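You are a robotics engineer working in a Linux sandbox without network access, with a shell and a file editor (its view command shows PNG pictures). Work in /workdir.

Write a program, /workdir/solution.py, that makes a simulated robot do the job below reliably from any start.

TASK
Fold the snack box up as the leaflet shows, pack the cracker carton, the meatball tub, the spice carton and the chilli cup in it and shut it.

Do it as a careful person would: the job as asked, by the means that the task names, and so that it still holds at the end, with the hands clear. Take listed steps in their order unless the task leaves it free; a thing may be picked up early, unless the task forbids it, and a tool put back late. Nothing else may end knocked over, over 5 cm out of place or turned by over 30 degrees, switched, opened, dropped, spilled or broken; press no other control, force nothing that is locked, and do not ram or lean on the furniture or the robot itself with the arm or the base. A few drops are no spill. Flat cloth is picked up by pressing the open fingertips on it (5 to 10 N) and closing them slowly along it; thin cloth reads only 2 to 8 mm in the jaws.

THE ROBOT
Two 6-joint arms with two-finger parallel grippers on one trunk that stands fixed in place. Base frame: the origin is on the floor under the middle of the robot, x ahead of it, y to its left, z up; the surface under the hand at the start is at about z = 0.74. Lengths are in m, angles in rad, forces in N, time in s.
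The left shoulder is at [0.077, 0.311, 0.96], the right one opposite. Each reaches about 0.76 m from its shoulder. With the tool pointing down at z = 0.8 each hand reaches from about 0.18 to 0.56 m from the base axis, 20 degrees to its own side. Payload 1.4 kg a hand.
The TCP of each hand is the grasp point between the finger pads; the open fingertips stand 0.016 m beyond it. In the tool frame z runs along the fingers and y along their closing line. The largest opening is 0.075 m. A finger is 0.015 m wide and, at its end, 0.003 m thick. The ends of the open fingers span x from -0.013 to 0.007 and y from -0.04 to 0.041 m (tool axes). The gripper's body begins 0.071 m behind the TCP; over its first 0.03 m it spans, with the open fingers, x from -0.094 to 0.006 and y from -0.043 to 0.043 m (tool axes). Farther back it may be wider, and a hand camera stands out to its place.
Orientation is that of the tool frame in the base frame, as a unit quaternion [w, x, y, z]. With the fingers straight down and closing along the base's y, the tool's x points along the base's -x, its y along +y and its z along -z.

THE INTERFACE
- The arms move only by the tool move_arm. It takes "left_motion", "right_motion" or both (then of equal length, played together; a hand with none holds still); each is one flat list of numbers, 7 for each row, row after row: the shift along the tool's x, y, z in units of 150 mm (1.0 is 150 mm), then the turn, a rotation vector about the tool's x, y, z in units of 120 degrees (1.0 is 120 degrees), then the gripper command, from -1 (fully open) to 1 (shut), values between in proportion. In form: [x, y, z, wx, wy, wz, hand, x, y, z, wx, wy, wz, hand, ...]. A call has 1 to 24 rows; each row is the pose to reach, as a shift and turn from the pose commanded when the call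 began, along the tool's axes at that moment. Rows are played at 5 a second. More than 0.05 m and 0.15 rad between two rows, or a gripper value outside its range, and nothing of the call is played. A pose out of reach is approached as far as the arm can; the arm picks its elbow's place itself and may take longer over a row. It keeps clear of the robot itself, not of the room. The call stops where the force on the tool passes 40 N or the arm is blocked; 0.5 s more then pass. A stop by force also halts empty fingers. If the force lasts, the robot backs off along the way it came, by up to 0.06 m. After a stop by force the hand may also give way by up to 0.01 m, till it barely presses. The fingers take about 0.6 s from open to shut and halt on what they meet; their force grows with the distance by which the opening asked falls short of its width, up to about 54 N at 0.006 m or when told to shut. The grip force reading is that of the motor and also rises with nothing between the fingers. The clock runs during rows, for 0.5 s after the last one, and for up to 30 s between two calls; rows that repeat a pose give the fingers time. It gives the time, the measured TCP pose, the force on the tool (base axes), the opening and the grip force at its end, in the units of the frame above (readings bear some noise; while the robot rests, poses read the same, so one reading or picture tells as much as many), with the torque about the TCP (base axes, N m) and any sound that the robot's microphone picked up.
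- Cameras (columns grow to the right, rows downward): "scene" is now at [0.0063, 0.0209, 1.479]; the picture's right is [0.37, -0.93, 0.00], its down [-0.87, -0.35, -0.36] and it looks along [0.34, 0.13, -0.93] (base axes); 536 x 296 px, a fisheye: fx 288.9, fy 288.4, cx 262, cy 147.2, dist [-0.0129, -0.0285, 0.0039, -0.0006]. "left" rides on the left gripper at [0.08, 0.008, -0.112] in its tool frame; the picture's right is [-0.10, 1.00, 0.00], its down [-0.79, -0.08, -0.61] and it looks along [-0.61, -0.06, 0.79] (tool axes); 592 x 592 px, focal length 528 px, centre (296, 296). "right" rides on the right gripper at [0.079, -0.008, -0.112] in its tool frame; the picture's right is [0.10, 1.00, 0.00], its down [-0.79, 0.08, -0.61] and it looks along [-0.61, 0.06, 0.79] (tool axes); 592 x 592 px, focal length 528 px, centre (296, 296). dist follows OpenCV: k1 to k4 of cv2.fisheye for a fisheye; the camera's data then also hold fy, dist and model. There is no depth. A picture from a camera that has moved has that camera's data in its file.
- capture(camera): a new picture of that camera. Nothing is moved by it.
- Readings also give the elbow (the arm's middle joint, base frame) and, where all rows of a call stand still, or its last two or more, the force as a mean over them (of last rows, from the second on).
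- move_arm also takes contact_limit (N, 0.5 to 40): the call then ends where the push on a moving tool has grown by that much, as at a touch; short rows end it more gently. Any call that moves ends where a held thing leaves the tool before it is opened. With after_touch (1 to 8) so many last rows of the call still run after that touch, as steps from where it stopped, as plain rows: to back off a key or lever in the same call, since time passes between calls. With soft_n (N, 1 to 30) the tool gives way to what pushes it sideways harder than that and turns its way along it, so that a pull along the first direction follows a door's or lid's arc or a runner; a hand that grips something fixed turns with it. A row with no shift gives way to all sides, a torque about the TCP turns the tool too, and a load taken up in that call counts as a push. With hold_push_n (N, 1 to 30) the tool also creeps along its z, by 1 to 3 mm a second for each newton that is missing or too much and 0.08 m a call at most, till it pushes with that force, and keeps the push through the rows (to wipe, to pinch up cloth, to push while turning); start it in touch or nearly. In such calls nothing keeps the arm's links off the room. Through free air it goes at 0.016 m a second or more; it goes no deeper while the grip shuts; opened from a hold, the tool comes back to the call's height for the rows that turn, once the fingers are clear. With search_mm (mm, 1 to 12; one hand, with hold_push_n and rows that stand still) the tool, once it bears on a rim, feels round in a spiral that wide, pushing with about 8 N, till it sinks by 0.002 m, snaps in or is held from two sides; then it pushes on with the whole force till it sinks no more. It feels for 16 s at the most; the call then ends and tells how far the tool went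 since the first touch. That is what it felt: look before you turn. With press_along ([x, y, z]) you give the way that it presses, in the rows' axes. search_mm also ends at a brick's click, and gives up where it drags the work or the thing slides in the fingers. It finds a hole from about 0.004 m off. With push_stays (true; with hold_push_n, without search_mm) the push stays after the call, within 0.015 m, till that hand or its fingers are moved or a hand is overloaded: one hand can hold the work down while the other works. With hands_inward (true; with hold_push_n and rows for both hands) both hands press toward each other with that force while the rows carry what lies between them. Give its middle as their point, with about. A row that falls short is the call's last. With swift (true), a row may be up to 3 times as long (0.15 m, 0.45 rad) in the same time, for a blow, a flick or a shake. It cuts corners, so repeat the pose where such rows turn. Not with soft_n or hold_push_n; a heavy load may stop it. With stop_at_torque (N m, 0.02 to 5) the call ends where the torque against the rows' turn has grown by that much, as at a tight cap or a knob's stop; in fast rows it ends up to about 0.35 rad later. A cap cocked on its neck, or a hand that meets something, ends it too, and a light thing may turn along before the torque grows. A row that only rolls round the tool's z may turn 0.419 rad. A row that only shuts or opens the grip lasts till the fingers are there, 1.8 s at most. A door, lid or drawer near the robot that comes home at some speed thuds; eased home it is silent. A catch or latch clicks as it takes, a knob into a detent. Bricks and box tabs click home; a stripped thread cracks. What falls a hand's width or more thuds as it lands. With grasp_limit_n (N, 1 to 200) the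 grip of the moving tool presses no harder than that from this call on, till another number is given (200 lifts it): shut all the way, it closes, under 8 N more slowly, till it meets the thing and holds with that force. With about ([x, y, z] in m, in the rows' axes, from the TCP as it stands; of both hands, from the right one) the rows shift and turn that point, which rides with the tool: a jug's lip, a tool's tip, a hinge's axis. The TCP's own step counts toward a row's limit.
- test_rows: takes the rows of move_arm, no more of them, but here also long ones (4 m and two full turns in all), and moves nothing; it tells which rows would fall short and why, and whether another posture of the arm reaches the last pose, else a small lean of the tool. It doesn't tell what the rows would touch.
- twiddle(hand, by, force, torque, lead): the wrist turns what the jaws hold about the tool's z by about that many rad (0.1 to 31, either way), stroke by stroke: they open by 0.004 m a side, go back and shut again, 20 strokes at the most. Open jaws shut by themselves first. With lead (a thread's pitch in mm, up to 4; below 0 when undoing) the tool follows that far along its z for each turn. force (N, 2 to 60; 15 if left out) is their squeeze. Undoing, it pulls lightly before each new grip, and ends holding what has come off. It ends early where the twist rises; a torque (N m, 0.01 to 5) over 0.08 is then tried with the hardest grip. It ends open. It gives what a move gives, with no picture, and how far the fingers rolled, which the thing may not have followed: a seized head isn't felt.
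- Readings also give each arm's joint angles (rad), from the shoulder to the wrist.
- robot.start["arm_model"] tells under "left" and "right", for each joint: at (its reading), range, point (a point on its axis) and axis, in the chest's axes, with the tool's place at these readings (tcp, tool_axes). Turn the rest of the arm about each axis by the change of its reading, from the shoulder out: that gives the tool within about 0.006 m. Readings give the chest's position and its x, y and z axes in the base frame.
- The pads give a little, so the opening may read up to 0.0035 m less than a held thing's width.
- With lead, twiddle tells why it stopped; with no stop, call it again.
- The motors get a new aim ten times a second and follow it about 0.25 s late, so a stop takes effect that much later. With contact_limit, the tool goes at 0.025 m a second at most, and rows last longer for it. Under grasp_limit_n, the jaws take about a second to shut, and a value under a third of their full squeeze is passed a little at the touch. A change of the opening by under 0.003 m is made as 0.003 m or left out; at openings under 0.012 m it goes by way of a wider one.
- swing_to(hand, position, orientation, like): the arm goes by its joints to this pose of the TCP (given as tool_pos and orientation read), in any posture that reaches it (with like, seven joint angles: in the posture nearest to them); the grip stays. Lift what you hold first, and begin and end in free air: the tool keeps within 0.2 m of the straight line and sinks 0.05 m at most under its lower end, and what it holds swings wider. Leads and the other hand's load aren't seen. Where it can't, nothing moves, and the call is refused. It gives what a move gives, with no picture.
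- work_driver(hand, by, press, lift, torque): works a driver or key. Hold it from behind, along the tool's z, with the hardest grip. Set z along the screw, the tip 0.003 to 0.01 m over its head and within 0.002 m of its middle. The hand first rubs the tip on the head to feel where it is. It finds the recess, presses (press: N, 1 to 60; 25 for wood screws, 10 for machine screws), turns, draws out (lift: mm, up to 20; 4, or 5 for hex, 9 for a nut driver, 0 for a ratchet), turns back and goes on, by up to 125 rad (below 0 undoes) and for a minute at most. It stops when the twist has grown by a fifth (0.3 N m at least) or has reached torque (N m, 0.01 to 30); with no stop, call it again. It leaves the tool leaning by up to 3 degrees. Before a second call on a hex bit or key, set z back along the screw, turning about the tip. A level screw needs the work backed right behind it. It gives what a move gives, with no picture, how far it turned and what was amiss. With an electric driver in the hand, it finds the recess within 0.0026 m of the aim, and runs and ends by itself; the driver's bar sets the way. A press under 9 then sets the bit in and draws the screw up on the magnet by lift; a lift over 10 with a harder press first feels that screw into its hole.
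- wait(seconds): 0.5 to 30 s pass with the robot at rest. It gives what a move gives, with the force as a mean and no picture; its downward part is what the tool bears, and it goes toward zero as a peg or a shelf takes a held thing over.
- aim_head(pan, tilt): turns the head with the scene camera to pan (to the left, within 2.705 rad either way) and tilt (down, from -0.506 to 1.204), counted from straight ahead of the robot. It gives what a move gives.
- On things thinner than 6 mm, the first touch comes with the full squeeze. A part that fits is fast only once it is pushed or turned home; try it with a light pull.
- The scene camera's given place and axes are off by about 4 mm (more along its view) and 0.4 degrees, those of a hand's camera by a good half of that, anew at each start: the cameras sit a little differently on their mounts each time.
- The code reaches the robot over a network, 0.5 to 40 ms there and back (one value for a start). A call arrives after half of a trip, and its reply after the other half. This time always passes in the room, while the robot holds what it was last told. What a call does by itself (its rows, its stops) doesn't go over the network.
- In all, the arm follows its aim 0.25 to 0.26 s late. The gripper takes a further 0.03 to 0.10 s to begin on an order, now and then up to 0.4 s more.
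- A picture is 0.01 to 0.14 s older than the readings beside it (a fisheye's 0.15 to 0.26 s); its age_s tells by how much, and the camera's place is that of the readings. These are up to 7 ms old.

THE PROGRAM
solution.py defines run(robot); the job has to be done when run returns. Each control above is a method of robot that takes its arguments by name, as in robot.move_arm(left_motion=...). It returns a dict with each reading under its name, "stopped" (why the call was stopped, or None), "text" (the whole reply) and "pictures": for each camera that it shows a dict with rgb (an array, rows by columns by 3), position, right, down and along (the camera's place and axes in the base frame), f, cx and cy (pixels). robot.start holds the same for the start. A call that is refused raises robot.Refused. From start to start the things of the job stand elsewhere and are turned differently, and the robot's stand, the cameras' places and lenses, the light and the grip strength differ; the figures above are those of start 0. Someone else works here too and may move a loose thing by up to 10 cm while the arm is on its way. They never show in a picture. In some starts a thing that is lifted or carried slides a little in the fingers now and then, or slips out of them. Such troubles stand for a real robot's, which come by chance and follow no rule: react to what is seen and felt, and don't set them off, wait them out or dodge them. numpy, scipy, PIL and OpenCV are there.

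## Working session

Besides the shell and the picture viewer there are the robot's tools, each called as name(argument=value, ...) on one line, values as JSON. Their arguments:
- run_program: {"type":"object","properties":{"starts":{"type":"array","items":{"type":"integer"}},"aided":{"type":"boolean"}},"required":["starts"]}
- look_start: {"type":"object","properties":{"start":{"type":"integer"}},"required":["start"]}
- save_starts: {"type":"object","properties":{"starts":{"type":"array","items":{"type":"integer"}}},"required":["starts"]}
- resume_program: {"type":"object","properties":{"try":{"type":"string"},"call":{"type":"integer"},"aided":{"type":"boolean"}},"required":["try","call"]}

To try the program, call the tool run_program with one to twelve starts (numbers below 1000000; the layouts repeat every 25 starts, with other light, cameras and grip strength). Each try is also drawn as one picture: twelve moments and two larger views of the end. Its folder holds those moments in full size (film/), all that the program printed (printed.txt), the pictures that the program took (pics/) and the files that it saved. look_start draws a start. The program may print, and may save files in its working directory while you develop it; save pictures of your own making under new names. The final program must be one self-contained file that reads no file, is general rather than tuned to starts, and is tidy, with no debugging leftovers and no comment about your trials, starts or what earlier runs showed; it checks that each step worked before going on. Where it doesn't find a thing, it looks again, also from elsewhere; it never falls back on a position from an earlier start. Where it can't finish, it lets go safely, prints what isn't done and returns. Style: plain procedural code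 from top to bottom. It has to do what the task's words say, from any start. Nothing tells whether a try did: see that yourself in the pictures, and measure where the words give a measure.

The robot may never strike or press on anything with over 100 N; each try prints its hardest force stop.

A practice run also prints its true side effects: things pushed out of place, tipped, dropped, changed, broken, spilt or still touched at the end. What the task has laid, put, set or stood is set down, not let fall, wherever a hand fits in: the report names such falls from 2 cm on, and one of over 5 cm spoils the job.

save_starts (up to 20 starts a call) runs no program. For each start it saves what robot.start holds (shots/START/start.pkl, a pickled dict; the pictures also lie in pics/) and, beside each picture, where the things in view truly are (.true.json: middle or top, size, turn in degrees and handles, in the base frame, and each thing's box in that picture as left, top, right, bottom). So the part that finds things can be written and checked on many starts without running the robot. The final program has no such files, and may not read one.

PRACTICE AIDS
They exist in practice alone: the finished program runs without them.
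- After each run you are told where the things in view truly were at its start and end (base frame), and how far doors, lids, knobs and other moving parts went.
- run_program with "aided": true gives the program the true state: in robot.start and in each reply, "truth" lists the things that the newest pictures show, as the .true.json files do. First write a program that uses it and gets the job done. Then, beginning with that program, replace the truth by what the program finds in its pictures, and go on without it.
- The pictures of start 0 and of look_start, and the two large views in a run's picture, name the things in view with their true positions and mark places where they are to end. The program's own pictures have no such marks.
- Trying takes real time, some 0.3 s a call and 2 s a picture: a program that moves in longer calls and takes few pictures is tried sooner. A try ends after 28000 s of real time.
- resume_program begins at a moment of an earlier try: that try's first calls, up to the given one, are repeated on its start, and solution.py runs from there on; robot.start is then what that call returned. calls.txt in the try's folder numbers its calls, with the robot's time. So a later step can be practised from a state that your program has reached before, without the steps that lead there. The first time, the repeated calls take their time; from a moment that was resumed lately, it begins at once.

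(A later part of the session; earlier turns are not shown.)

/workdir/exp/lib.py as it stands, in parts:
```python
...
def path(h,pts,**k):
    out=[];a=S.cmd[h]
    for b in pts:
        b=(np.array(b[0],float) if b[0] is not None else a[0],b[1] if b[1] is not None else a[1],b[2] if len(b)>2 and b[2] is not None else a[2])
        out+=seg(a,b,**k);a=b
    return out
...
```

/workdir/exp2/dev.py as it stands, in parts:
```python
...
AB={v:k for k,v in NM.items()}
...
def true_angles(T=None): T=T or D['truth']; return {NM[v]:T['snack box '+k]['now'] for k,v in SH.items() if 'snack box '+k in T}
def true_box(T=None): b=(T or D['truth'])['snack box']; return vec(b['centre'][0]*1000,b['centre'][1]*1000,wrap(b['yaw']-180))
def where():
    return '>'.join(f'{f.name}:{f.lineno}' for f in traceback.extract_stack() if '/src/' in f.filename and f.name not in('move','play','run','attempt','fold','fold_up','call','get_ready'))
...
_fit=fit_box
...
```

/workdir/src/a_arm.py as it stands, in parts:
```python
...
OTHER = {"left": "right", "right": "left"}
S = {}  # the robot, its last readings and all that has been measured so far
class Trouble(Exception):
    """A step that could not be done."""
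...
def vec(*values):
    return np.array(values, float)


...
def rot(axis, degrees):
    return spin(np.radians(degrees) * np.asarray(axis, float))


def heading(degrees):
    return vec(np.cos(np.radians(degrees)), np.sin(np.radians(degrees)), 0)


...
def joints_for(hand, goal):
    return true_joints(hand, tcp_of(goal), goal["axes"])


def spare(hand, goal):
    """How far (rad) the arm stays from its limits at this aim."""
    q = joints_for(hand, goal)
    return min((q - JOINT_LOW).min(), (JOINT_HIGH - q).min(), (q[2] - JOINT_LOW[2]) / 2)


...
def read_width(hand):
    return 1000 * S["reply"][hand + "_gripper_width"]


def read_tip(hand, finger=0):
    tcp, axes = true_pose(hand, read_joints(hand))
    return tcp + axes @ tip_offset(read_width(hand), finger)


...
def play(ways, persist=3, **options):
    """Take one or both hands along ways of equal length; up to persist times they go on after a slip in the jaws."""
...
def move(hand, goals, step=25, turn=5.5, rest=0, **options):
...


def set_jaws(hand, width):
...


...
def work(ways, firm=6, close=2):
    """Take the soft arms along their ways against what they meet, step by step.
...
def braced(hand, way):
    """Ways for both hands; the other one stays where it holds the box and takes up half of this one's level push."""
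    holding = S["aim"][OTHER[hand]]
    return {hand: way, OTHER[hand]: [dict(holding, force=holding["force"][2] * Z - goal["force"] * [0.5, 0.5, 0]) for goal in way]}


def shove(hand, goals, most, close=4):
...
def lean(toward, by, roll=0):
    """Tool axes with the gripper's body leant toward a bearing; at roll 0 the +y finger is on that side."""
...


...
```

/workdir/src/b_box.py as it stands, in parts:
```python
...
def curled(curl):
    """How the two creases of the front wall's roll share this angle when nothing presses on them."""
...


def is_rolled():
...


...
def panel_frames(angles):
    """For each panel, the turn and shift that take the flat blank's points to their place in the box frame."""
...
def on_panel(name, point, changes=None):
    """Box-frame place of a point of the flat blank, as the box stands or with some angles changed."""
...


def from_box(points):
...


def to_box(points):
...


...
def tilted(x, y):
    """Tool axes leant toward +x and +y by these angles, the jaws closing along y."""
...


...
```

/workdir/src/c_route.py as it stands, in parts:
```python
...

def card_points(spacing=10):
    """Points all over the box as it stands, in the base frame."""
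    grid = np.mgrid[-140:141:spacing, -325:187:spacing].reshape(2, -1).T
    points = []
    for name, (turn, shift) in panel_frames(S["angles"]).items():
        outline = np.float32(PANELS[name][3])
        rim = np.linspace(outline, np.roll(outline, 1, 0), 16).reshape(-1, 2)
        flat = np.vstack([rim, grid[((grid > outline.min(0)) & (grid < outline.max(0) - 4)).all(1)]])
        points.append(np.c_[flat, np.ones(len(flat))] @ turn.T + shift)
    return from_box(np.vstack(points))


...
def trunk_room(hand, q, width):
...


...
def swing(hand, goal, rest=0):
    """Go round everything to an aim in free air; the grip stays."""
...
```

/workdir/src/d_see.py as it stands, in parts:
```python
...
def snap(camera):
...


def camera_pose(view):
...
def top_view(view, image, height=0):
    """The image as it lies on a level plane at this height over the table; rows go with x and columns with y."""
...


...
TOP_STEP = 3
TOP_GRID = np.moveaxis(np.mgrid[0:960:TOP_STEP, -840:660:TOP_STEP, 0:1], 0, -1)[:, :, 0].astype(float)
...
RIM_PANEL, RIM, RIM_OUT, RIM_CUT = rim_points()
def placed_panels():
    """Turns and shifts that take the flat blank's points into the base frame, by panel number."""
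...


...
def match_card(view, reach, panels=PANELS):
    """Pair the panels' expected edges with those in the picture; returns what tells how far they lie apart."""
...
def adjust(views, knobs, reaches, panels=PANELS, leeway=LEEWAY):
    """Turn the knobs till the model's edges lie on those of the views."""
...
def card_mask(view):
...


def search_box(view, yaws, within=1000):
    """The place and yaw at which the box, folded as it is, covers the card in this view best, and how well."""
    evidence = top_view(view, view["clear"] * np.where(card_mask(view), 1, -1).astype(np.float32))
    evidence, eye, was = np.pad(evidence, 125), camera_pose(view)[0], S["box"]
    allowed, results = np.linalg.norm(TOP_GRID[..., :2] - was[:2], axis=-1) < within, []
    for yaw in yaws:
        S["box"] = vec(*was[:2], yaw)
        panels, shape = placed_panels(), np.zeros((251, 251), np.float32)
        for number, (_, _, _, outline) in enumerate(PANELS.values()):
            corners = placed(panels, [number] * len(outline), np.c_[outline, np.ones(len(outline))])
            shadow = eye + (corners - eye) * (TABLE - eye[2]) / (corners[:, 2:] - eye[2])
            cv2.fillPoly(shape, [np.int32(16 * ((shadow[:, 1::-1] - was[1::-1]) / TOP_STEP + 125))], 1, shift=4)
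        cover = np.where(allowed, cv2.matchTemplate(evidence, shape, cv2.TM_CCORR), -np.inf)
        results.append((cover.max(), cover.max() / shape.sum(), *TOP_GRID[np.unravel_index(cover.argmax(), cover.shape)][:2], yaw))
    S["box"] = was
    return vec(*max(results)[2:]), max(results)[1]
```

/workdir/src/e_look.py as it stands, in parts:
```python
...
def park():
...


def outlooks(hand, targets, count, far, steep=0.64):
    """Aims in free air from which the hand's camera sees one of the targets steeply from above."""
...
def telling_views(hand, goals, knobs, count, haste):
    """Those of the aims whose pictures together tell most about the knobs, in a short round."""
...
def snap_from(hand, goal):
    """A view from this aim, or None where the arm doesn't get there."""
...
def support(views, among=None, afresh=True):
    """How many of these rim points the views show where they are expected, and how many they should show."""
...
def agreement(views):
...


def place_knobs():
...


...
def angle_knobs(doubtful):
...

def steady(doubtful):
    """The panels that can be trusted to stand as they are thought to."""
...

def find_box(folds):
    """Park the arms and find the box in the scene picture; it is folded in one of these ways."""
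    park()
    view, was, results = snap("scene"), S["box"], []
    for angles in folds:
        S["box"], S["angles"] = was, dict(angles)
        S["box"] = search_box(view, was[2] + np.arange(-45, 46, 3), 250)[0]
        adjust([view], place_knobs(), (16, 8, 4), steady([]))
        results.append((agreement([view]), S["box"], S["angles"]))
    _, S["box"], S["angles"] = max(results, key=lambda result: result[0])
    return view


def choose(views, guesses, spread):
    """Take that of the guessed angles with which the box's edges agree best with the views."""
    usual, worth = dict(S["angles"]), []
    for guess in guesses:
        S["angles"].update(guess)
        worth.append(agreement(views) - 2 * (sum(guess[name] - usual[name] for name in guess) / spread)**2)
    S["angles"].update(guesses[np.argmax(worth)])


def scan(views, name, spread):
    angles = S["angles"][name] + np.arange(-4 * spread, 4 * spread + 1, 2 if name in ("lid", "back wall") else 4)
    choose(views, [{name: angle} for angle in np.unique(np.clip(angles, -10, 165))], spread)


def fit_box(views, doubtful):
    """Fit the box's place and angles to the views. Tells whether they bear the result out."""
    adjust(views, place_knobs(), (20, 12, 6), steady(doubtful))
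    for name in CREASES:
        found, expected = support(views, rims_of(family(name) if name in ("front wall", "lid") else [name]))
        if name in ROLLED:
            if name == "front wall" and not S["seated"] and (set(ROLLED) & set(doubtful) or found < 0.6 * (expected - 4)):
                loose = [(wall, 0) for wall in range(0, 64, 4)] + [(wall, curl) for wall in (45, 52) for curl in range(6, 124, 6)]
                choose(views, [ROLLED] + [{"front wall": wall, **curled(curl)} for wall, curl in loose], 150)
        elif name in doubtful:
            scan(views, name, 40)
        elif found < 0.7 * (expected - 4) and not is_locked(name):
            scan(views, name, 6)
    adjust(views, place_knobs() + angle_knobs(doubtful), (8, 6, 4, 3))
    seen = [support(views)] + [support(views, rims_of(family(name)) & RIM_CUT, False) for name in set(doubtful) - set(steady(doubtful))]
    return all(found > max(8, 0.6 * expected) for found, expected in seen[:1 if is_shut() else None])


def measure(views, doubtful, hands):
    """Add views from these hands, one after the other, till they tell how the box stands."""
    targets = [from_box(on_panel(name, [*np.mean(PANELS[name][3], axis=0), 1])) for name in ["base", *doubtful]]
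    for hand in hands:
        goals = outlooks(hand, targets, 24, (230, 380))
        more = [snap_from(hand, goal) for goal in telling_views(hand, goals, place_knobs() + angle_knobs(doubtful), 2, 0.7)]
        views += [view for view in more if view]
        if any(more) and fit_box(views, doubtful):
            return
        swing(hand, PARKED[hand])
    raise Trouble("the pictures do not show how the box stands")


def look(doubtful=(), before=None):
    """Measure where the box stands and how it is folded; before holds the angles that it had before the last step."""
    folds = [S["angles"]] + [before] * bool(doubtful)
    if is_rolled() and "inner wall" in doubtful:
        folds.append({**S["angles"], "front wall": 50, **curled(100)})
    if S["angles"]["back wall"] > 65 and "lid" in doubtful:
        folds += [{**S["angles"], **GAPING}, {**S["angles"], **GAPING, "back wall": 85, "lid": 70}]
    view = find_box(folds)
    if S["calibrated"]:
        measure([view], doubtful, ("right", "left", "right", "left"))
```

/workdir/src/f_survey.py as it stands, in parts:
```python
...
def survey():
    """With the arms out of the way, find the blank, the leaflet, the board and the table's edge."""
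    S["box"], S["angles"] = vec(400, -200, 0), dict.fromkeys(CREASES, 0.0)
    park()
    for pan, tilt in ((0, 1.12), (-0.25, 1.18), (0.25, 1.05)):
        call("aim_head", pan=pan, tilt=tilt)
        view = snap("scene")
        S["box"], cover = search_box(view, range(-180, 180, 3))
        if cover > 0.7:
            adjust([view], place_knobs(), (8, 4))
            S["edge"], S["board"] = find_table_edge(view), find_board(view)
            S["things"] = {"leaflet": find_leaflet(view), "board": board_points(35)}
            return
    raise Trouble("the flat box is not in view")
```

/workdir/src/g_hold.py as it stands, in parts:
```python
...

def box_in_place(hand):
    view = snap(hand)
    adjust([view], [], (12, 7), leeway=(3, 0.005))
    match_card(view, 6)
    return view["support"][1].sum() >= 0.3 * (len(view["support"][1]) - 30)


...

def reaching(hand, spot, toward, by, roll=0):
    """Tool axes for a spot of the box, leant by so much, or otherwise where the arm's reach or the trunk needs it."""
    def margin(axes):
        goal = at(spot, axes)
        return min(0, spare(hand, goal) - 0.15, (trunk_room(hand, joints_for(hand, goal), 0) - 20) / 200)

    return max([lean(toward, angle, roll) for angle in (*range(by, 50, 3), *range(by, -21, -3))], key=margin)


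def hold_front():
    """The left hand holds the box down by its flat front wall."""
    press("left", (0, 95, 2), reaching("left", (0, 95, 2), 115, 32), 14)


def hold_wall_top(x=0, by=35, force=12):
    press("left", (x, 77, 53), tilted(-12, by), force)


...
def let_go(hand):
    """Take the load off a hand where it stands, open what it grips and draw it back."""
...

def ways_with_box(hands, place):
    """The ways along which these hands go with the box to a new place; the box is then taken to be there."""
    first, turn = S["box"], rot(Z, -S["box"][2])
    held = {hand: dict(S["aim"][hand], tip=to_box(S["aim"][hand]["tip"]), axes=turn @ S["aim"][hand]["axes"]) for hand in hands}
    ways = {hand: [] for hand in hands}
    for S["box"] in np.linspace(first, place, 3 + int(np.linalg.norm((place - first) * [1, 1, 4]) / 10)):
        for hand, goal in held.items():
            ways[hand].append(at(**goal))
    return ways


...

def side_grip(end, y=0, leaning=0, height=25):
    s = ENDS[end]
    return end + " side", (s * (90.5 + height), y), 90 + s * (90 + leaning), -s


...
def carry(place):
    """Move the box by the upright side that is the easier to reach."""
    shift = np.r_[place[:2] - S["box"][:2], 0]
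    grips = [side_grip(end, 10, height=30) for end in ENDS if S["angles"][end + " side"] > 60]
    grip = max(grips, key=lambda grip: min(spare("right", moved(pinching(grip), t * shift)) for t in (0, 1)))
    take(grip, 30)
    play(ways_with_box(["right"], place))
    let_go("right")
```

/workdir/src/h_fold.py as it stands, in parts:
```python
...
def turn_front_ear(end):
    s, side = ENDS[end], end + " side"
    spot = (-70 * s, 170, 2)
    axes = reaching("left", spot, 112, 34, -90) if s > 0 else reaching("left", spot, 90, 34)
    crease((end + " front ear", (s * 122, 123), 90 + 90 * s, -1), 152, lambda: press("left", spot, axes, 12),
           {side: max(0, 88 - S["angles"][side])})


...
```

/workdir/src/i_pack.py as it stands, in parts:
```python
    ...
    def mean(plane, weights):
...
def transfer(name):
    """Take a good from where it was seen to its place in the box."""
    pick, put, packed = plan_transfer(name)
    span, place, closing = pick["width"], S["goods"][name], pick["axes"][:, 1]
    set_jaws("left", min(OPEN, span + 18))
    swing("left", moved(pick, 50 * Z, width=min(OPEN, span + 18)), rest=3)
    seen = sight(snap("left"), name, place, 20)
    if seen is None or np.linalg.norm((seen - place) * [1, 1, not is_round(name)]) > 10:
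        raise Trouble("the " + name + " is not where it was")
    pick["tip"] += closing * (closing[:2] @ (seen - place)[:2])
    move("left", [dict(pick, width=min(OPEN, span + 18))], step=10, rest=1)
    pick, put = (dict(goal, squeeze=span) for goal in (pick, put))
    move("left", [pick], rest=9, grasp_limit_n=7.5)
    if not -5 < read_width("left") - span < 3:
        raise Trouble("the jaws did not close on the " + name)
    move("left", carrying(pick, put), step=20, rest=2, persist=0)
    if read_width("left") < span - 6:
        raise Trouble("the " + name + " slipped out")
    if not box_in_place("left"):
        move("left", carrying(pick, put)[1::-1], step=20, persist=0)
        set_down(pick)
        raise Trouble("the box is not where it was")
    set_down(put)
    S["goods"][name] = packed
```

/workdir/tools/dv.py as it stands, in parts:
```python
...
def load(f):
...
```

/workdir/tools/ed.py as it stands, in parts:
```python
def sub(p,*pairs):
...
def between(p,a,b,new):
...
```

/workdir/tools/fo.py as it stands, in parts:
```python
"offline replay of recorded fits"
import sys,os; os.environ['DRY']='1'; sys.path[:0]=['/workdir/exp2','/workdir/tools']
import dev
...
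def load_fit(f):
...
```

```bash
cd /workdir && for s in 0 5 8 15 23; do echo == $s; python3 tools/lv.py 102 $s 300 560 FW,WT,IW,Sn,Eff,Efn l | grep -E " 17[69]>" | cut -c1-200 | tail -n +4; done
```

```text
== 0
428 176>shove:349 |l -1 41 69 (-1 -1 0) F 0.5 -2.0 -5.4 w51.7 g0 | FW=91 WT=56.5 IW=13.7 Sn=79 Eff=80 Efn=106 b 374 -197 1
429 176>shove:349 |l -1 38 55 (-1 -1 -1) F 0.1 -0.3 -5.9 w54.7 g0 | FW=90 WT=76.9 IW=13.0 Sn=87 Eff=80 Efn=107 b 374 -197 1
430 176>shove:349 |l -0 39 47 (-0 0 4) F 0.7 0.2 -5.7 w49.8 g0 | FW=90 WT=89.5 IW=12.5 Sn=91 Eff=80 Efn=102 b 374 -197 1
431 179>shove:349 |l -1 39 39 (-1 -0 3) F 1.1 -0.8 -7.1 w43.7 g0 | FW=91 WT=96.0 IW=18.2 Sn=90 Eff=80 Efn=93 b 374 -196 1
432 179>shove:349 |l 0 41 37 (0 2 1) F 0.3 -0.4 -6.3 w43.7 g0 | FW=91 WT=97.6 IW=21.2 Sn=90 Eff=80 Efn=92 b 374 -197 1
433 179>shove:349 |l 1 41 33 (1 -3 5) F 1.3 -0.7 -6.4 w38.8 g0 | FW=90 WT=98.1 IW=25.1 Sn=90 Eff=80 Efn=91 b 374 -196 1
434 179>shove:349 |l -0 40 31 (-0 -4 3) F 0.6 -0.3 -6.5 w38.8 g1 | FW=90 WT=97.9 IW=28.5 Sn=90 Eff=80 Efn=90 b 374 -196 1
435 179>shove:349 |l 1 42 29 (1 -2 1) F -0.2 0.3 -5.5 w38.8 g1 | FW=90 WT=97.9 IW=30.7 Sn=90 Eff=80 Efn=90 b 374 -196 1
436 179>shove:349 |l 2 47 25 (2 -1 7) F 0.9 -0.6 -6.2 w33.1 g2 | FW=90 WT=97.9 IW=41.0 Sn=90 Eff=80 Efn=90 b 374 -196 1
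437 179>shove:349 |l 0 46 19 (0 -2 1) F 0.1 0.1 -5.8 w33.4 g1 | FW=90 WT=97.5 IW=46.9 Sn=90 Eff=80 Efn=90 b 374 -196 1
438 179>shove:349 |l 3 51 16 (3 -1 9) F 1.1 -1.1 -4.5 w29.6 g2 | FW=90 WT=97.5 IW=53.6 Sn=90 Eff=80 Efn=90 b 374 -196 1
439 179>shove:349 |l 2 51 14 (2 -1 7) F 0.8 -0.6 -5.0 w29.6 g2 | FW=90 WT=97.6 IW=54.7 Sn=90 Eff=80 Efn=90 b 374 -196 1
440 179>shove:349 |l 0 50 10 (0 -2 3) F 0.3 0.0 -4.8 w29.6 g2 | FW=90 WT=97.2 IW=57.2 Sn=90 Eff=80 Efn=90 b 374 -196 1
== 5
446 176>shove:349 |l -2 43 66 (-2 1 -2) F 0.2 -1.3 -4.1 w51.7 g0 | FW=91 WT=59.8 IW=13.3 Sn=79 Eff=80 Efn=109 b 371 -203 1
447 176>shove:349 |l -2 41 52 (-2 2 -4) F -0.4 0.5 -4.1 w54.5 g0 | FW=90 WT=82.0 IW=12.6 Sn=89 Eff=80 Efn=108 b 371 -203 1
448 176>shove:349 |l 0 42 48 (0 4 4) F 0.6 0.2 -5.3 w49.7 g0 | FW=90 WT=89.0 IW=12.3 Sn=92 Eff=80 Efn=105 b 371 -203 1
449 179>shove:349 |l -1 41 47 (-1 2 11) F 2.0 -1.5 -8.9 w43.4 g0 | FW=90 WT=91.0 IW=12.5 Sn=92 Eff=80 Efn=102 b 371 -203 1
450 179>shove:349 |l -1 42 46 (-1 3 10) F 1.7 -1.4 -10.6 w43.4 g0 | FW=90 WT=90.6 IW=14.2 Sn=92 Eff=80 Efn=102 b 371 -203 1
451 179>shove:349 |l -2 41 44 (-2 2 8) F 1.9 -1.5 -12.8 w43.4 g0 | FW=90 WT=90.2 IW=15.9 Sn=92 Eff=80 Efn=102 b 371 -203 1
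452 179>shove:349 |l -2 43 43 (-2 4 7) F 1.5 -1.3 -13.8 w43.4 g0 | FW=90 WT=89.2 IW=18.9 Sn=92 Eff=80 Efn=101 b 371 -203 1
453 179>shove:349 |l 1 42 43 (1 -2 15) F 2.4 -1.6 -9.1 w39.2 g0 | FW=90 WT=88.4 IW=21.4 Sn=92 Eff=80 Efn=100 b 371 -203 1
454 179>shove:349 |l 0 42 40 (0 -2 12) F 1.8 -1.2 -10.9 w39.2 g0 | FW=90 WT=87.3 IW=26.5 Sn=92 Eff=80 Efn=99 b 371 -203 1
455 179>shove:349 |l -3 44 21 (-3 0 -7) F -0.0 0.4 -8.1 w39.6 g1 | FW=89 WT=96.5 IW=42.8 Sn=90 Eff=80 Efn=90 b 371 -203 1
456 179>shove:349 |l -7 47 7 (-7 -1 -11) F -0.4 1.8 0.2 w34.7 g1 | FW=89 WT=96.4 IW=51.4 Sn=90 Eff=80 Efn=90 b 371 -203 1
457 179>shove:349 |l -6 52 7 (-6 0 0) F 1.0 0.5 -0.7 w29.3 g4 | FW=89 WT=96.5 IW=58.3 Sn=90 Eff=80 Efn=90 b 371 -202 0
== 8
416 176>shove:349 |l -4 40 63 (-4 -1 -3) F 0.2 -0.4 -3.8 w54.5 g0 | FW=90 WT=64.2 IW=13.2 Sn=82 Eff=76 Efn=108 b 370 -200 0
417 176>shove:349 |l -4 39 49 (-4 1 -6) F 0.2 0.8 -4.6 w54.8 g0 | FW=90 WT=83.3 IW=12.8 Sn=90 Eff=76 Efn=106 b 370 -200 0
418 176>shove:349 |l -3 42 44 (-3 4 0) F 0.6 0.5 -4.4 w49.7 g1 | FW=89 WT=92.6 IW=13.8 Sn=92 Eff=76 Efn=99 b 370 -200 0
419 179>shove:349 |l -3 42 43 (-3 3 7) F 1.4 -1.4 -7.7 w43.5 g0 | FW=89 WT=92.8 IW=14.8 Sn=92 Eff=76 Efn=98 b 370 -200 0
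420 179>shove:349 |l -3 43 41 (-3 4 5) F 1.2 -1.1 -8.5 w43.7 g0 | FW=89 WT=92.5 IW=16.9 Sn=92 Eff=76 Efn=98 b 370 -200 0
421 179>shove:349 |l -3 43 40 (-3 4 4) F 1.2 -1.1 -9.4 w43.7 g0 | FW=89 WT=92.2 IW=19.1 Sn=92 Eff=76 Efn=97 b 370 -200 0
422 179>shove:349 |l -3 43 39 (-3 4 3) F 1.3 -1.2 -10.3 w43.7 g0 | FW=89 WT=91.8 IW=22.0 Sn=92 Eff=76 Efn=97 b 370 -200 0
423 179>shove:349 |l -2 44 38 (-2 0 10) F 1.4 -1.3 -7.1 w38.9 g0 | FW=89 WT=91.4 IW=26.1 Sn=92 Eff=76 Efn=96 b 370 -200 0
424 179>shove:349 |l -2 45 32 (-2 1 4) F 0.5 -0.4 -7.0 w38.9 g0 | FW=89 WT=95.0 IW=30.7 Sn=90 Eff=76 Efn=90 b 370 -200 0
425 179>shove:349 |l -6 47 12 (-6 3 -16) F -1.1 1.5 -2.5 w38.9 g1 | FW=89 WT=96.1 IW=50.2 Sn=90 Eff=76 Efn=90 b 370 -200 0
426 179>shove:349 |l -5 48 11 (-5 0 -7) F -0.0 0.6 -2.4 w35.1 g1 | FW=88 WT=96.2 IW=51.2 Sn=90 Eff=76 Efn=90 b 370 -199 0
427 179>shove:349 |l -4 52 10 (-4 0 3) F 1.2 -0.8 -2.8 w30.8 g2 | FW=89 WT=96.2 IW=57.5 Sn=90 Eff=76 Efn=90 b 370 -199 0
== 15
510 176>shove:349 |l -4 44 67 (-4 2 -2) F 0.1 -1.4 -4.1 w51.5 g0 | FW=91 WT=57.7 IW=13.7 Sn=79 Eff=81 Efn=107 b 369 -200 1
511 176>shove:349 |l -4 41 52 (-4 3 -4) F -0.4 0.6 -4.0 w54.6 g0 | FW=90 WT=82.4 IW=12.2 Sn=89 Eff=81 Efn=105 b 369 -200 1
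512 176>shove:349 |l -2 43 46 (-2 4 2) F 1.0 0.2 -5.3 w49.6 g0 | FW=90 WT=92.7 IW=13.1 Sn=92 Eff=81 Efn=99 b 369 -200 1
513 179>shove:349 |l -2 39 37 (-2 0 1) F 0.4 0.1 -5.1 w43.5 g0 | FW=90 WT=97.4 IW=21.1 Sn=90 Eff=81 Efn=92 b 369 -200 1
514 179>shove:349 |l 0 42 34 (0 -2 6) F 1.3 -0.8 -6.7 w38.6 g0 | FW=90 WT=97.6 IW=25.0 Sn=90 Eff=81 Efn=91 b 369 -200 1
515 179>shove:349 |l -1 41 27 (-1 -3 -1) F -0.3 0.6 -4.4 w38.8 g0 | FW=90 WT=97.5 IW=33.9 Sn=90 Eff=81 Efn=91 b 369 -200 1
516 179>shove:349 |l 1 45 19 (1 -3 1) F -0.8 0.7 -3.0 w36.3 g1 | FW=90 WT=97.2 IW=45.8 Sn=90 Eff=81 Efn=90 b 369 -200 1
517 179>shove:349 |l 2 51 16 (2 -1 9) F 0.8 -0.8 -3.8 w29.4 g2 | FW=90 WT=97.3 IW=54.5 Sn=90 Eff=81 Efn=90 b 369 -200 1
518 179>shove:349 |l 1 51 15 (1 -1 8) F 0.6 -0.5 -4.9 w29.3 g2 | FW=90 WT=97.2 IW=55.3 Sn=90 Eff=81 Efn=90 b 369 -200 1
519 179>shove:349 |l -0 51 6 (-0 -1 -1) F -0.5 0.6 -3.4 w29.3 g2 | FW=90 WT=96.9 IW=58.3 Sn=90 Eff=81 Efn=90 b 369 -200 1
== 23
355 176>shove:349 |l -1 38 68 (-1 -4 -0) F 0.3 -1.3 -4.7 w52.5 g0 | FW=90 WT=57.1 IW=13.7 Sn=80 Eff=80 Efn=106 b 365 -207 1
356 176>shove:349 |l -1 36 53 (-1 -3 -4) F -0.1 0.4 -4.9 w55.4 g0 | FW=90 WT=79.3 IW=12.7 Sn=88 Eff=80 Efn=105 b 365 -207 1
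357 176>shove:349 |l 1 39 43 (1 -0 -1) F 0.5 0.9 -4.3 w49.5 g0 | FW=90 WT=93.2 IW=12.8 Sn=92 Eff=80 Efn=98 b 365 -207 1
358 179>shove:349 |l -1 38 41 (-1 -1 5) F 0.9 -0.5 -6.7 w43.6 g0 | FW=89 WT=93.7 IW=16.4 Sn=92 Eff=80 Efn=97 b 365 -206 1
359 179>shove:349 |l -1 39 39 (-1 0 3) F 0.5 -0.2 -6.7 w43.6 g0 | FW=89 WT=92.8 IW=21.5 Sn=92 Eff=80 Efn=96 b 365 -206 1
360 179>shove:349 |l 1 42 36 (1 -2 8) F 0.6 -0.4 -5.8 w39.3 g4 | FW=89 WT=92.2 IW=26.6 Sn=92 Eff=80 Efn=96 b 365 -206 0
361 179>shove:349 |l 0 42 31 (0 -2 3) F 0.0 -0.0 -6.3 w38.6 g0 | FW=90 WT=96.3 IW=29.7 Sn=90 Eff=80 Efn=91 b 365 -206 0
362 179>shove:349 |l 1 42 21 (1 -2 -7) F -0.4 0.6 -4.9 w38.6 g0 | FW=90 WT=97.1 IW=39.3 Sn=90 Eff=80 Efn=90 b 365 -206 0
363 179>shove:349 |l 1 46 20 (1 -2 2) F 0.2 0.1 -4.5 w34.7 g1 | FW=90 WT=97.3 IW=44.7 Sn=90 Eff=80 Efn=90 b 365 -206 0
364 179>shove:349 |l 3 49 13 (3 -3 6) F -0.0 -0.1 -2.1 w32.0 g1 | FW=90 WT=96.6 IW=54.0 Sn=90 Eff=80 Efn=90 b 365 -206 0
365 179>shove:349 |l 2 52 12 (2 -0 5) F -0.3 -0.1 -2.9 w29.0 g1 | FW=90 WT=96.9 IW=57.2 Sn=90 Eff=80 Efn=90 b 365 -206 0
366 179>shove:349 |l 2 51 11 (2 -1 4) F -0.3 -0.1 -3.7 w29.0 g2 | FW=90 WT=96.9 IW=57.2 Sn=90 Eff=80 Efn=90 b 365 -206 0
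367 179>shove:349 |l 2 49 9 (2 -3 2) F -0.1 0.0 -4.4 w32.3 g1 | FW=90 WT=96.2 IW=56.3 Sn=90 Eff=80 Efn=90 b 365 -206 0
```

```bash
cd /workdir && cat > tmp/e1.py <<'E'
import sys; sys.path.insert(0,'/workdir/tools')
from ed import *
sub('a_arm.py',('''    holding = S["aim"][OTHER[hand]]
    return {hand: way, OTHER[hand]: [dict(holding, force=holding["force"][2] * Z - goal["force"] * [0.5, 0.5, 0]) for goal in way]}
''','''    holding = S["aim"][OTHER[hand]]
    own = holding.get("own force", holding["force"])
    return {hand: way, OTHER[hand]: [{**holding, "own force": own, "force": own - goal["force"] * [0.5, 0.5, 0]} for goal in way]}
'''))
between('g_hold.py','def box_in_place','def reaching','''def box_in_place():
    """Whether the head still sees the box's edges, both those along and those across, where it saw them last."""
    view, (nudge, shown) = snap("scene"), S["seen"]
    view["nudge"] = nudge
    match_card(view, 6)
    along_x = abs(np.einsum("nij,nj->ni", placed_panels()[0][RIM_PANEL], np.cross(RIM_OUT, Z)) @ heading(S["box"][2])) > 0.7
    return all(found > 0.55 * expected - 4 for found, expected in (support([view], shown & way, False) for way in (along_x, ~along_x)))


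def arrive(hand, goal):
    """Come through free air to an aim by the box, and see that the box is still where it was."""
    if abs(read_width(hand) - goal["width"]) > 4:
        set_jaws(hand, goal["width"])
    swing(hand, goal, rest=2)
    if not box_in_place():
        raise Trouble("the box is not where it was")


def press(hand, spot, axes, down, inward=0.0, width=0):
    """Come down on a spot of the box lightly with the fingertips, then bear on it, down and away from the front."""
    goal, force = at(spot, axes, width), rot(Z, S["box"][2]) @ vec(0, -inward, -down)
    arrive(hand, moved(goal, 45 * Z))
    move(hand, [moved(goal, 15 * Z)])
    move(hand, [moved(goal, -3 * Z), moved(goal, -3 * Z, force=force)], step=5)
    move(hand, [dict(goal, tip=read_tip(hand), force=force)])
    if np.linalg.norm(read_tip(hand) - goal["tip"]) > 20:
        raise Trouble("the " + hand + " hand slipped off the box")


''')
sub('g_hold.py',('press("left", (x, 77, 53), tilted(-12, by), force)','press("left", (x, 76, 53), tilted(-12, by), force, 2.5)'),
 ('''    play(ways_with_box(["right"], place))''','''    play(with_box(place))'''))
between('g_hold.py','def ways_with_box','def side_grip','''def with_box(place):
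    """The way along which the right hand goes with the box to a new place; the box is then taken to be there."""
    first, goal, way = S["box"], S["aim"]["right"], []
    held = dict(goal, tip=to_box(goal["tip"]), axes=rot(Z, -first[2]) @ goal["axes"])
    for S["box"] in np.linspace(first, place, 3 + int(np.linalg.norm((place - first) * [1, 1, 4]) / 10)):
        way.append(at(**held))
    return {"right": way}


def slide(place):
    """Slide and turn the flat blank under the open fingertips of the right hand."""
    first, grips = S["box"], [((x, -40, 2), lean(0, 0, roll)) for x in (0, -50, 50) for roll in (0, 90, 180, 270)]
    margins = [[ease("right", at(*grip, 70)) for S["box"] in (place, first)] for grip in grips]
    press("right", *grips[np.argmax(np.min(margins, axis=1))], 10, width=70)
    work(with_box(place + 0.05 * (place - first)), close=4)
    let_go("right")


''')
between('g_hold.py','def reaching','def hold_front','''def ease(hand, goal):
    """Zero where an aim leaves the arm enough room to its limits and the trunk, else less."""
    return min(0, spare(hand, goal) - 0.15, (trunk_room(hand, joints_for(hand, goal), goal["width"]) - 20) / 200)


def reaching(spot, toward, by, roll=0):
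    """The left tool's axes for a spot of the box, leant by so much, or otherwise where its reach or the trunk needs it."""
    return max([lean(toward, angle, roll) for angle in (*range(by, 50, 3), *range(by, -21, -3))], key=lambda axes: ease("left", at(spot, axes)))


''')
sub('g_hold.py',('reaching("left", (0, 95, 2), 115, 32)','reaching((0, 95, 2), 115, 32)'))
sub('h_fold.py',('reaching("left", spot, 112, 34, -90) if s > 0 else reaching("left", spot, 90, 34)','reaching(spot, 112, 34, -90) if s > 0 else reaching(spot, 90, 34)'))
sub('i_pack.py',('box_in_place("left")','box_in_place()'))
sub('c_route.py',('def card_points(spacing=10):\n    """Points all over the box as it stands, in the base frame."""\n    grid = np.mgrid[-140:141:spacing, -325:187:spacing]',
 'def card_points(changes=None):\n    """Points all over the box, as it stands or with some angles changed, in the base frame."""\n    grid = np.mgrid[-140:141:10, -325:187:10]'),
 ('panel_frames(S["angles"]).items():\n        outline','panel_frames({**S["angles"], **(changes or {})}).items():\n        outline'))
between('d_see.py','def search_box',None,'''def card_chart(view):
    """The top view's cells as 1 where they show card, -1 where they show something else and 0 where an arm hides them."""
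    return np.pad(top_view(view, view["clear"] * np.where(card_mask(view), 1, -1).astype(np.float32)), 125)


def search_box(view, yaws, within=1000):
    """The place and yaw at which the box, folded as it is, covers most card in this view; how much, and what share of it."""
    eye, was, results = camera_pose(view)[0], S["box"], []
    low, high = (np.clip(np.int32((was[:2] - TOP_GRID[0, 0, :2] + s * within) / TOP_STEP), 0, TOP_GRID.shape[:2]) for s in (-1, 1))
    chart, frames = card_chart(view)[low[0]:high[0] + 250, low[1]:high[1] + 250], panel_frames(S["angles"])
    outlines = [np.c_[PANELS[name][3], np.ones(len(PANELS[name][3]))] @ turn.T + shift for name, (turn, shift) in frames.items()]
    for yaw in yaws:
        shape, turn = np.zeros((251, 251), np.float32), rot(Z, yaw)
        for outline in outlines:
            corners = outline @ turn.T + vec(*was[:2], TABLE)
            shadow = eye + (corners - eye) * (TABLE - eye[2]) / (corners[:, 2:] - eye[2])
            cv2.fillPoly(shape, [np.int32(16 * ((shadow[:, 1::-1] - was[1::-1]) / TOP_STEP + 125))], 1, shift=4)
        cover = cv2.matchTemplate(chart, shape, cv2.TM_CCORR)
        cell = low + np.unravel_index(cover.argmax(), cover.shape)
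        results.append((cover.max(), cover.max() / shape.sum(), *TOP_GRID[tuple(cell)][:2], yaw))
    return vec(*max(results)[2:]), *max(results)[:2]
''')
sub('f_survey.py',('S["box"], cover = search_box(view, range(-180, 180, 3))\n        if cover > 0.7:','S["box"], _, share = search_box(view, range(-180, 180, 3))\n        if share > 0.7:'))
between('e_look.py','def find_box','def choose','''def place_box(view, folds, others=()):
    """Find the box in the scene picture; it is folded in one of these ways or, less likely, in one of the others."""
    was, covering, results = S["box"], [], []
    for S["angles"] in others:
        covering.append((search_box(view, was[2] + np.arange(-42, 43, 6), 200)[1], S["angles"]))
    for angles in [*folds, *[angles for _, angles in sorted(covering, key=lambda pair: -pair[0])[:4]]]:
        S["box"], S["angles"] = was, dict(angles)
        S["box"] = search_box(view, was[2] + np.arange(-45, 46, 3), 200)[0]
        view["nudge"][:] = 0
        adjust([view], place_knobs(), (16, 8, 4), steady([]))
        results.append((agreement([view]) + 5 * (len(results) < len(folds)), S["box"], S["angles"]))
    _, S["box"], S["angles"] = max(results, key=lambda result: result[0])


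def remember(view):
    """Keep in mind which of the box's edges the scene picture shows."""
    match_card(view, 3)
    rims, found = view["support"]
    S["seen"] = view["nudge"], np.isin(np.arange(len(RIM)), rims[found])


def find_box(folds, others=()):
    park()
    view = snap("scene")
    place_box(view, folds, others)
    remember(view)
    return view


''')
between('e_look.py','def scan(','def fit_box','''def scan(views, name, spread):
    """Try the angles round the supposed one; with the back wall's, also the slopes of the lid."""
    now, reach = S["angles"][name], min(4 * spread, 24 if name in ("back wall", "lid") else 200)
    angles = np.unique(np.clip(now + np.arange(-reach, reach + 1, {"back wall": 8, "lid": 2}.get(name, 4)), -90 if name == "flap" else -10, 165))
    if name == "back wall":
        choose(views, [{name: angle, "lid": S["angles"]["lid"] + now - angle + by} for angle in angles for by in range(-21, 22, 3)], spread)
    else:
        choose(views, [{name: angle} for angle in angles], spread)


''')
between('e_look.py','def measure(',None,'''def measure(views, doubtful, hands):
    """Add views from these hands, one after the other, till they tell how the box stands."""
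    targets = [from_box(on_panel(name, [*np.mean(PANELS[name][3], axis=0), 1])) for name in ["base", *doubtful]]
    for hand in hands:
        swaying = [{"lid": S["angles"]["lid"] + by} for by in (-15, 15) if "lid" not in steady(doubtful)]
        S["things"]["lid"] = np.vstack([card_points(changes) for changes in [{}, *swaying]])
        goals = outlooks(hand, targets, 24, (230, 380))
        more = [snap_from(hand, goal) for goal in telling_views(hand, goals, place_knobs() + angle_knobs(doubtful), 2, 0.7)]
        views += [view for view in more if view]
        park()
        del S["things"]["lid"]
        if any(more) and fit_box(views, doubtful):
            return
    raise Trouble("the pictures do not show how the box stands")


def lid_folds():
    """The box as it is thought to be, but with back wall and lid in all the ways in which they may stand."""
    return [{**S["angles"], "back wall": wall, "lid": lid} for wall in (0, 25, 48, 70, 87) for lid in (0, 20, 40, 57, 72, 94)
            if lid < 60 or wall > 60]


def look(doubtful=(), before=None):
    """Measure where the box stands and how it is folded; before holds the angles that it had before the last step."""
    folds = [S["angles"]] + [before] * bool(doubtful)
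    if is_rolled() and "inner wall" in doubtful:
        folds.append({**S["angles"], "front wall": 50, **curled(100)})
    view = find_box(folds, lid_folds() * ("lid" not in steady(doubtful)))
    if S["calibrated"]:
        measure([view], doubtful, ("right", "left", "right", "left"))
        remember(view)
''')
E
python3 tmp/e1.py && grep -n "search_box" src/*.py
cat > tools/fs.py <<'E'
"offline replay of whole looks (scene search + fit) from the previous mark's place"
import sys; sys.path.insert(0,'/workdir/tools')
from fo import *
for run in sys.argv[1].split(','):
  M=pickle.load(open(f'/workdir/runs/{run}/marks.pkl','rb')); fs=sorted(glob.glob(f'/workdir/runs/{run}/fit*.pkl'),key=lambda f:int(f.split('fit')[1][:-4])); done=set()
  for f in fs[::-1]:
    n=int(f.split('fit')[1][:-4]); k=max(k for k in M if k<n)
    if k in done or n<int(sys.argv[2]): continue
    done.add(k); views,doubtful,T=load_fit(f); A=true_angles(T); t=time.time()
    moved=np.linalg.norm((true_box(T)-true_box(M[k][2]))[:2])
    S['box']=M[k][0]['box'].copy() ; before=M[k][0]['angles']; S['angles']={n:S['angles'][n] if n not in('lid','back wall','flap') else before[n] for n in before}
    place_box(views[0],[S['angles']],lid_folds()*('lid' not in steady(doubtful)))
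    e1=S['box']-true_box(T)-S['gauge']; l1=[round(S['angles'][n]-A[n]) for n in('back wall','lid')]; t1=time.time()-t
    ok=dev._fit(views,doubtful); err={AB[n]:round(S['angles'][n]-A[n]) for n in A if abs(S['angles'][n]-A[n])>3}
    print(run,n,len(views),'true',[round(A[n]) for n in('back wall','lid','flap')],'mv%.0f'%moved,e1,l1,ok,S['box']-true_box(T)-S['gauge'],err or '','%.0f+%.0fs'%(t1,time.time()-t-t1))
E
(python3 tools/fs.py 102_start0,102_start8 590 > tmp/o1.txt 2>&1 &  python3 tools/fs.py 102_start15,102_start23 480 > tmp/o2.txt 2>&1; wait); cat tmp/o1.txt tmp/o2.txt | cut -c5-200
```

```text
src/d_see.py:245:def search_box(view, yaws, within=1000):
src/e_look.py:72:    seeming, (place, axes) = search_box(view, S["box"][2] + np.arange(-8, 9, 2), 60)[0], camera_pose(view)
src/e_look.py:128:        covering.append((search_box(view, was[2] + np.arange(-42, 43, 6), 200)[1], S["angles"]))
src/e_look.py:131:        S["box"] = search_box(view, was[2] + np.arange(-45, 46, 3), 200)[0]
src/f_survey.py:70:        S["box"], _, share = search_box(view, range(-180, 180, 3))
start0 1001 3 true [88, 95, 85] mv10 [ 4.7   -3.047 -0.375] [-1, -1] True [ 0.47  -0.898 -0.055] {'L': -4, 'LF': 6, 'Wn': 4} 2+5s
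start0 851 3 true [29, 41, 56] mv63 [ 3.237  0.104 -1.773] [0, 0] True [ 0.727 -2.482 -0.087] {'LF': 3} 2+2s
start0 834 3 true [29, 41, 56] mv0 [ 3.487 -2.89  -0.246] [0, 0] True [-1.034 -1.285  0.15 ]  2+3s
start0 808 3 true [30, 41, 1] mv11 [ 3.635 -2.23  -0.1  ] [-1, 0] True [-0.477 -0.43   0.171]  2+3s
start0 782 3 true [29, 41, 0] mv2 [ 3.423 -3.166 -0.832] [1, 0] True [ 0.325 -0.442 -0.493] {'Wf': -4} 2+2s
start0 755 3 true [30, 40, 8] mv56 [ 4.141 -2.355 -0.757] [2, -3] True [ 1.079 -0.616 -0.41 ] {'Wf': -3} 2+1s
start0 737 3 true [30, 41, 8] mv4 [ 3.863 -0.982 -0.678] [1, -1] True [ 0.046 -0.892  0.337]  2+2s
start0 713 3 true [30, 40, 8] mv1 [ 4.154 -0.772 -1.959] [0, 0] True [-0.198 -1.372 -0.543]  2+3s
start0 686 3 true [30, 41, 8] mv13 [ 4.804  0.204 -1.881] [0, 0] True [ 0.594 -0.015 -0.465]  2+1s
start0 669 3 true [31, 41, 8] mv2 [ 4.304 -3.008 -0.321] [17, -21] True [ 1.533 -1.921  0.273]  2+4s
start0 643 3 true [23, 12, 9] mv152 [ 3.994 -3.082 -0.478] [0, 1] True [ 0.231 -0.05   0.1  ]  2+1s
start0 628 3 true [23, 12, 9] mv158 [ -32.997 -126.899    9.622] [2, 8] True [ -37.229 -123.573   10.248] {'BW': 8, 'LF': -8, 'Wn': -5} 2+5s
start0 603 3 true [29, 0, 0] mv4 [ 3.34  -3.5   -0.698] [-4, 0] True [0.826 0.091 0.053]  2+4s
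start8 1179 3 true [38, 47, -17] mv0 [ 3.114  0.185 -1.233] [1, -1] True [-0.024  0.711 -0.094]  3+6s
start8 1163 3 true [38, 47, -17] mv29 [ 3.497 12.47   1.059] [-13, 10] False [ 0.38  10.707  0.138] {'Ebn': 5, 'BW': -6, 'Wf': -7} 2+5s
start8 1146 3 true [38, 48, -17] mv9 [4.798 3.791 0.636] [-1, -4] True [-0.908  1.766  0.454] {'LF': -3} 3+4s
start8 1119 3 true [36, 45, -17] mv30 [ 2.487 -3.376 -0.266] [3, -2] True [ 0.533 -0.64  -0.433]  2+1s
start8 1100 3 true [36, 45, -17] mv0 [ 2.893  0.473 -0.269] [1, -1] True [ 0.147 -0.238  0.827]  2+6s
start8 1083 3 true [36, 45, -17] mv42 [ 2.805  3.742 -1.149] [0, 1] True [0.389 0.986 0.457]  2+2s
start8 1065 3 true [36, 45, -17] mv4 [ 4.397 -0.743 -1.232] [-10, 12] True [1.651 1.138 0.14 ] {'LF': -10} 2+3s
start8 1040 3 true [33, 40, -28] mv123 [ 3.798 -8.128  0.562] [15, -20] True [0.682 0.551 0.365]  2+4s
start8 1020 9 true [26, 33, -28] mv79 [ 48.785 -59.564   3.737] [44, -13] False [ 48.722 -56.815   3.934] {'Sn': 31, 'Sf': -5, 'Ebf': -9, 'BW': 66, 'L': -41, 'LF': 29, 'Wn': -5} 2+18s
start8 937 3 true [26, 40, 57] mv0 [ 3.018  4.562 -1.096] [-1, 0] False [0.024 0.98  0.056] {'LF': 99} 2+5s
start8 921 3 true [26, 40, 57] mv0 [ 2.968  4.588 -1.289] [-1, 0] True [ 0.726 -1.426 -0.156]  2+5s
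start8 822 3 true [26, 41, 57] mv61 [ 3.033  0.188 -1.107] [1, -1] True [ 1.151 -0.066 -0.241]  2+1s
start8 804 3 true [26, 41, 57] mv1 [ 2.861 -1.731 -0.538] [4, -2] True [0.546 1.314 0.133]  2+3s
start8 779 3 true [28, 40, 0] mv12 [ 3.102 -0.872 -1.064] [0, 0] True [ 1.223 -1.682 -0.019]  2+2s
start8 755 3 true [29, 40, -1] mv2 [ 2.696 -2.907 -0.446] [2, -1] True [ 0.517  0.789 -0.2  ] {'Wf': -4} 2+3s
start8 726 3 true [29, 40, 0] mv57 [ 2.652 -1.915  0.149] [4, -5] True [ 0.93  -1.578 -0.002]  2+1s
start8 708 3 true [30, 40, 0] mv9 [ 2.269 -3.66   0.247] [1, -3] True [ 0.239 -0.388 -0.015] {'BW': 4, 'L': -5, 'LF': 6} 2+2s
start8 683 3 true [30, 39, 0] mv3 [ 2.165 -2.151 -0.816] [-1, 3] True [-1.045  0.928  0.002] {'Eff': -13, 'LF': 4} 2+3s
start8 655 3 true [30, 40, 0] mv8 [ 2.398 -4.684 -0.683] [1, -1] True [ 0.009 -1.32  -0.25 ]  2+1s
start8 637 3 true [30, 41, 0] mv4 [ 2.    -1.894  0.207] [-5, -1] True [-0.226  0.04   0.202]  2+4s
start8 610 3 true [29, 0, 1] mv0 [ 2.394 -3.175  0.549] [-4, 0] True [-0.053  0.93   0.162]  2+3s
start8 593 3 true [0, 0, 1] mv0 [ 2.232 -2.289  0.38 ] [-1, 1] True [-0.899  0.622  0.623]  2+3s
start15 1152 3 true [19, 52, -18] mv4 [ 3.933  1.874 -0.576] [0, 0] True [ 1.753 -0.178 -0.257] {'IW': 3} 2+3s
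start15 1138 3 true [19, 52, -18] mv7 [ 4.291  2.811 -0.125] [6, -12] True [1.312 1.206 0.223] {'IW': 3} 2+3s
start15 1121 9 true [20, 53, -18] mv67 [ 2.831 -0.652  3.079] [-20, 4] True [ 0.232 -1.54   0.394] {'Sn': 7, 'IW': 3, 'BW': -8, 'L': -3, 'LF': -5} 2+15s
start15 1080 3 true [48, 54, -10] mv59 [ -7.268 -27.176   1.209] [39, 40] True [-10.669 -27.47   -0.119] {'BW': 37, 'L': 38, 'LF': 4} 2+3s
start15 1056 3 true [52, 58, -10] mv0 [ 3.37  -0.581 -1.473] [0, 0] True [ 1.11  -0.506  0.356] {'Ebn': -7} 2+3s
start15 1037 5 true [52, 58, -10] mv99 [3.601 2.653 0.548] [-27, -1] True [ 0.552 -2.813  0.059] {'BW': -13, 'L': -16, 'LF': -6, 'Wf': -3} 2+8s
start15 1012 9 true [27, 34, -14] mv91 [ 10.294 -90.942  48.941] [60, -34] False [  9.93  -91.406  48.545] {'Sn': 30, 'Sf': -3, 'Ebf': -4, 'BW': 85, 'L': -45, 'LF': 45, 'Wn': 7, 'Wf': 27} 2+19s
start15 849 3 true [32, 40, 56] mv65 [ 1.995 -1.963 -0.026] [0, 1] True [ 1.838 -1.157  0.423]  2+1s
start15 833 3 true [32, 40, 56] mv3 [ 1.99  -0.283 -0.567] [1, -1] True [0.195 0.092 0.158]  2+3s
start15 809 3 true [33, 40, 0] mv10 [ 2.468 -0.95  -0.417] [0, -2] True [1.549 0.014 0.824]  2+3s
start15 786 3 true [33, 37, -1] mv3 [ 2.012 -1.566 -0.279] [-1, 1] True [ 0.788 -2.675 -0.271]  2+2s
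start15 757 3 true [32, 39, 1] mv56 [ 1.842 -1.537 -0.618] [2, -3] True [ 1.    -0.632 -0.235]  2+1s
start15 740 3 true [32, 40, 1] mv6 [ 2.902  1.178 -0.165] [-1, 0] True [0.733 0.223 0.552] {'L': -3} 2+2s
start15 716 3 true [32, 40, 2] mv0 [ 2.411  0.309 -0.267] [0, 1] True [ 0.454 -0.884  0.475]  2+2s
start15 690 3 true [33, 40, 2] mv9 [ 3.068  0.184 -0.005] [-2, 3] True [0.812 0.031 0.555]  2+1s
start15 672 3 true [33, 40, 2] mv4 [ 1.967 -2.294  0.079] [15, -20] True [ 0.736 -0.726  0.139]  2+4s
start15 646 3 true [29, -1, 0] mv2 [ 2.192 -2.521 -0.204] [-4, 1] True [ 0.857 -0.62   0.344]  2+3s
start15 629 3 true [0, 0, 0] mv3 [ 2.306 -2.065  0.17 ] [-1, 1] True [ 0.544 -1.096  0.556]  0+2s
start15 609 3 true [0, 0, 0] mv1 [ 1.432 -2.738 -0.34 ] [-1, 1] True [ 0.158 -0.698 -0.151]  0+2s
start15 585 3 true [0, 0, 0] mv2 [ 2.208 -2.338 -0.232] [-1, 1] True [ 0.992 -1.14   0.204]  0+2s
start15 565 3 true [0, 0, 0] mv1 [ 2.725 -2.279  0.077] [-1, 1] True [ 1.473 -0.174  0.205]  0+2s
start15 541 3 true [0, 0, 0] mv0 [-0.38  -2.491  0.926] [-1, 1] True [ 0.451 -0.719  0.446] {'Efn': -13} 0+1s
start15 489 3 true [0, 0, 0] mv105 [0.13  0.269 0.609] [-1, 1] True [0.226 0.79  0.53 ]  0+1s
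start23 1301 9 true [36, 40, -66] mv127 [-31.401 -40.91  -16.472] [12, 16] False [-32.703 -41.98  -16.499] {'Sn': 5, 'Ebf': 7, 'BW': 13, 'L': 15, 'Wn': -16} 2+19s
start23 1213 3 true [38, 48, -76] mv90 [ 3.085 -6.002 -0.44 ] [0, 0] True [ 0.276 -1.39  -0.364]  2+2s
start23 1193 9 true [38, 48, -76] mv92 [  4.21  -84.332 -16.948] [10, 9] False [  2.59  -84.512 -15.984] {'Sn': 26, 'Ebn': 11, 'Ebf': 8, 'BW': 36, 'L': 16, 'LF': 114} 2+18s
start23 1114 3 true [32, 50, 34] mv0 [ 3.128 -1.722 -0.672] [0, 0] True [-0.577 -0.591 -0.263]  2+5s
start23 1097 3 true [32, 50, 34] mv0 [ 3.305 -2.182 -0.699] [0, 0] True [ 0.894 -0.983 -0.42 ] {'LF': -6} 2+5s
start23 1081 3 true [32, 50, 34] mv45 [ 3.244 -0.377 -0.937] [0, -1] True [ 1.376 -1.905 -0.542] {'LF': 5, 'Wf': -4} 2+1s
start23 1065 3 true [32, 50, 34] mv2 [ 4.082  1.235 -1.352] [-2, 1] True [ 0.643 -0.966 -0.517]  2+2s
start23 1040 3 true [30, 50, 38] mv52 [ 4.047 -2.55  -0.15 ] [2, -2] True [ 0.712 -1.393 -0.559]  2+1s
start23 1023 3 true [30, 50, 38] mv1 [ 3.332 -1.828 -1.643] [2, -3] True [ 1.187 -2.365 -0.806]  2+3s
start23 1000 3 true [32, 47, 57] mv192 [ 2.892 -3.893 -1.284] [-2, 0] True [ 0.125 -2.561 -0.597]  2+2s
start23 981 9 true [29, 47, 57] mv166 [  52.8   -176.381   12.502] [41, -7] False [  48.71  -175.798   11.336] {'Ebn': -4, 'Ebf': -10, 'BW': 60, 'L': -33, 'LF': -7, 'Wn': -4, 'Wf': 11} 2+16s
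start23 850 3 true [31, 54, 59] mv53 [ 1.89  -0.144 -1.802] [0, 0] True [ 0.918 -2.304 -0.256]  2+1s
start23 833 3 true [31, 54, 59] mv2 [ 2.819 -2.772 -0.264] [0, 1] True [ 1.064 -0.98  -0.377]  2+3s
start23 806 3 true [30, 56, 33] mv86 [ 3.306 -0.567 -1.769] [0, 2] True [ 1.221 -2.452 -0.629]  2+2s
start23 789 7 true [30, 57, 33] mv85 [ 2.922 -2.702 -0.415] [18, -17] True [ 1.941 -1.671 -0.302]  2+14s
start23 747 3 true [30, 56, 0] mv33 [ 2.307 -1.31  -0.708] [-5, 1] True [ 0.583 -0.398  0.253]  2+2s
start23 729 3 true [34, 57, 0] mv18 [ 3.172 -0.728 -0.609] [3, -5] True [ 0.074 -0.844  0.289]  2+3s
start23 705 9 true [36, 57, -1] mv17 [ 2.896  2.578 -0.708] [12, -17] True [ 0.537  0.089 -0.108]  2+15s
start23 659 3 true [33, 50, -1] mv2 [ 2.296 -2.727  0.17 ] [-2, 3] True [ 0.356 -0.021  0.439]  2+2s
start23 632 3 true [29, 55, 1] mv57 [ 2.584 -0.807 -1.607] [-4, 2] True [ 0.14  -1.643 -0.495]  2+1s
start23 614 3 true [35, 57, 1] mv9 [ 3.407 -1.49  -1.432] [13, -17] True [ 1.106 -2.292  0.006] {'BW': 3} 2+4s
start23 589 3 true [37, 55, 2] mv0 [ 2.659 -1.795 -1.145] [0, 0] True [ 1.115 -2.388 -0.239]  2+2s
start23 561 3 true [37, 56, 2] mv131 [ 2.556 -1.443 -0.66 ] [11, 1] True [ 1.115 -1.862 -0.113]  2+3s
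start23 542 9 true [38, 58, 2] mv127 [ 35.894 118.424  -1.157] [10, -38] False [ 34.613 116.867  -1.032] {'Sn': -19, 'Ebn': 10, 'BW': -7, 'L': -15, 'LF': 4, 'Wn': 3, 'Wf': 6} 2+15s
start23 495 3 true [29, -1, 0] mv2 [ 1.97  -3.95   0.017] [-4, 1] True [0.568 0.191 0.183]  2+3s
```

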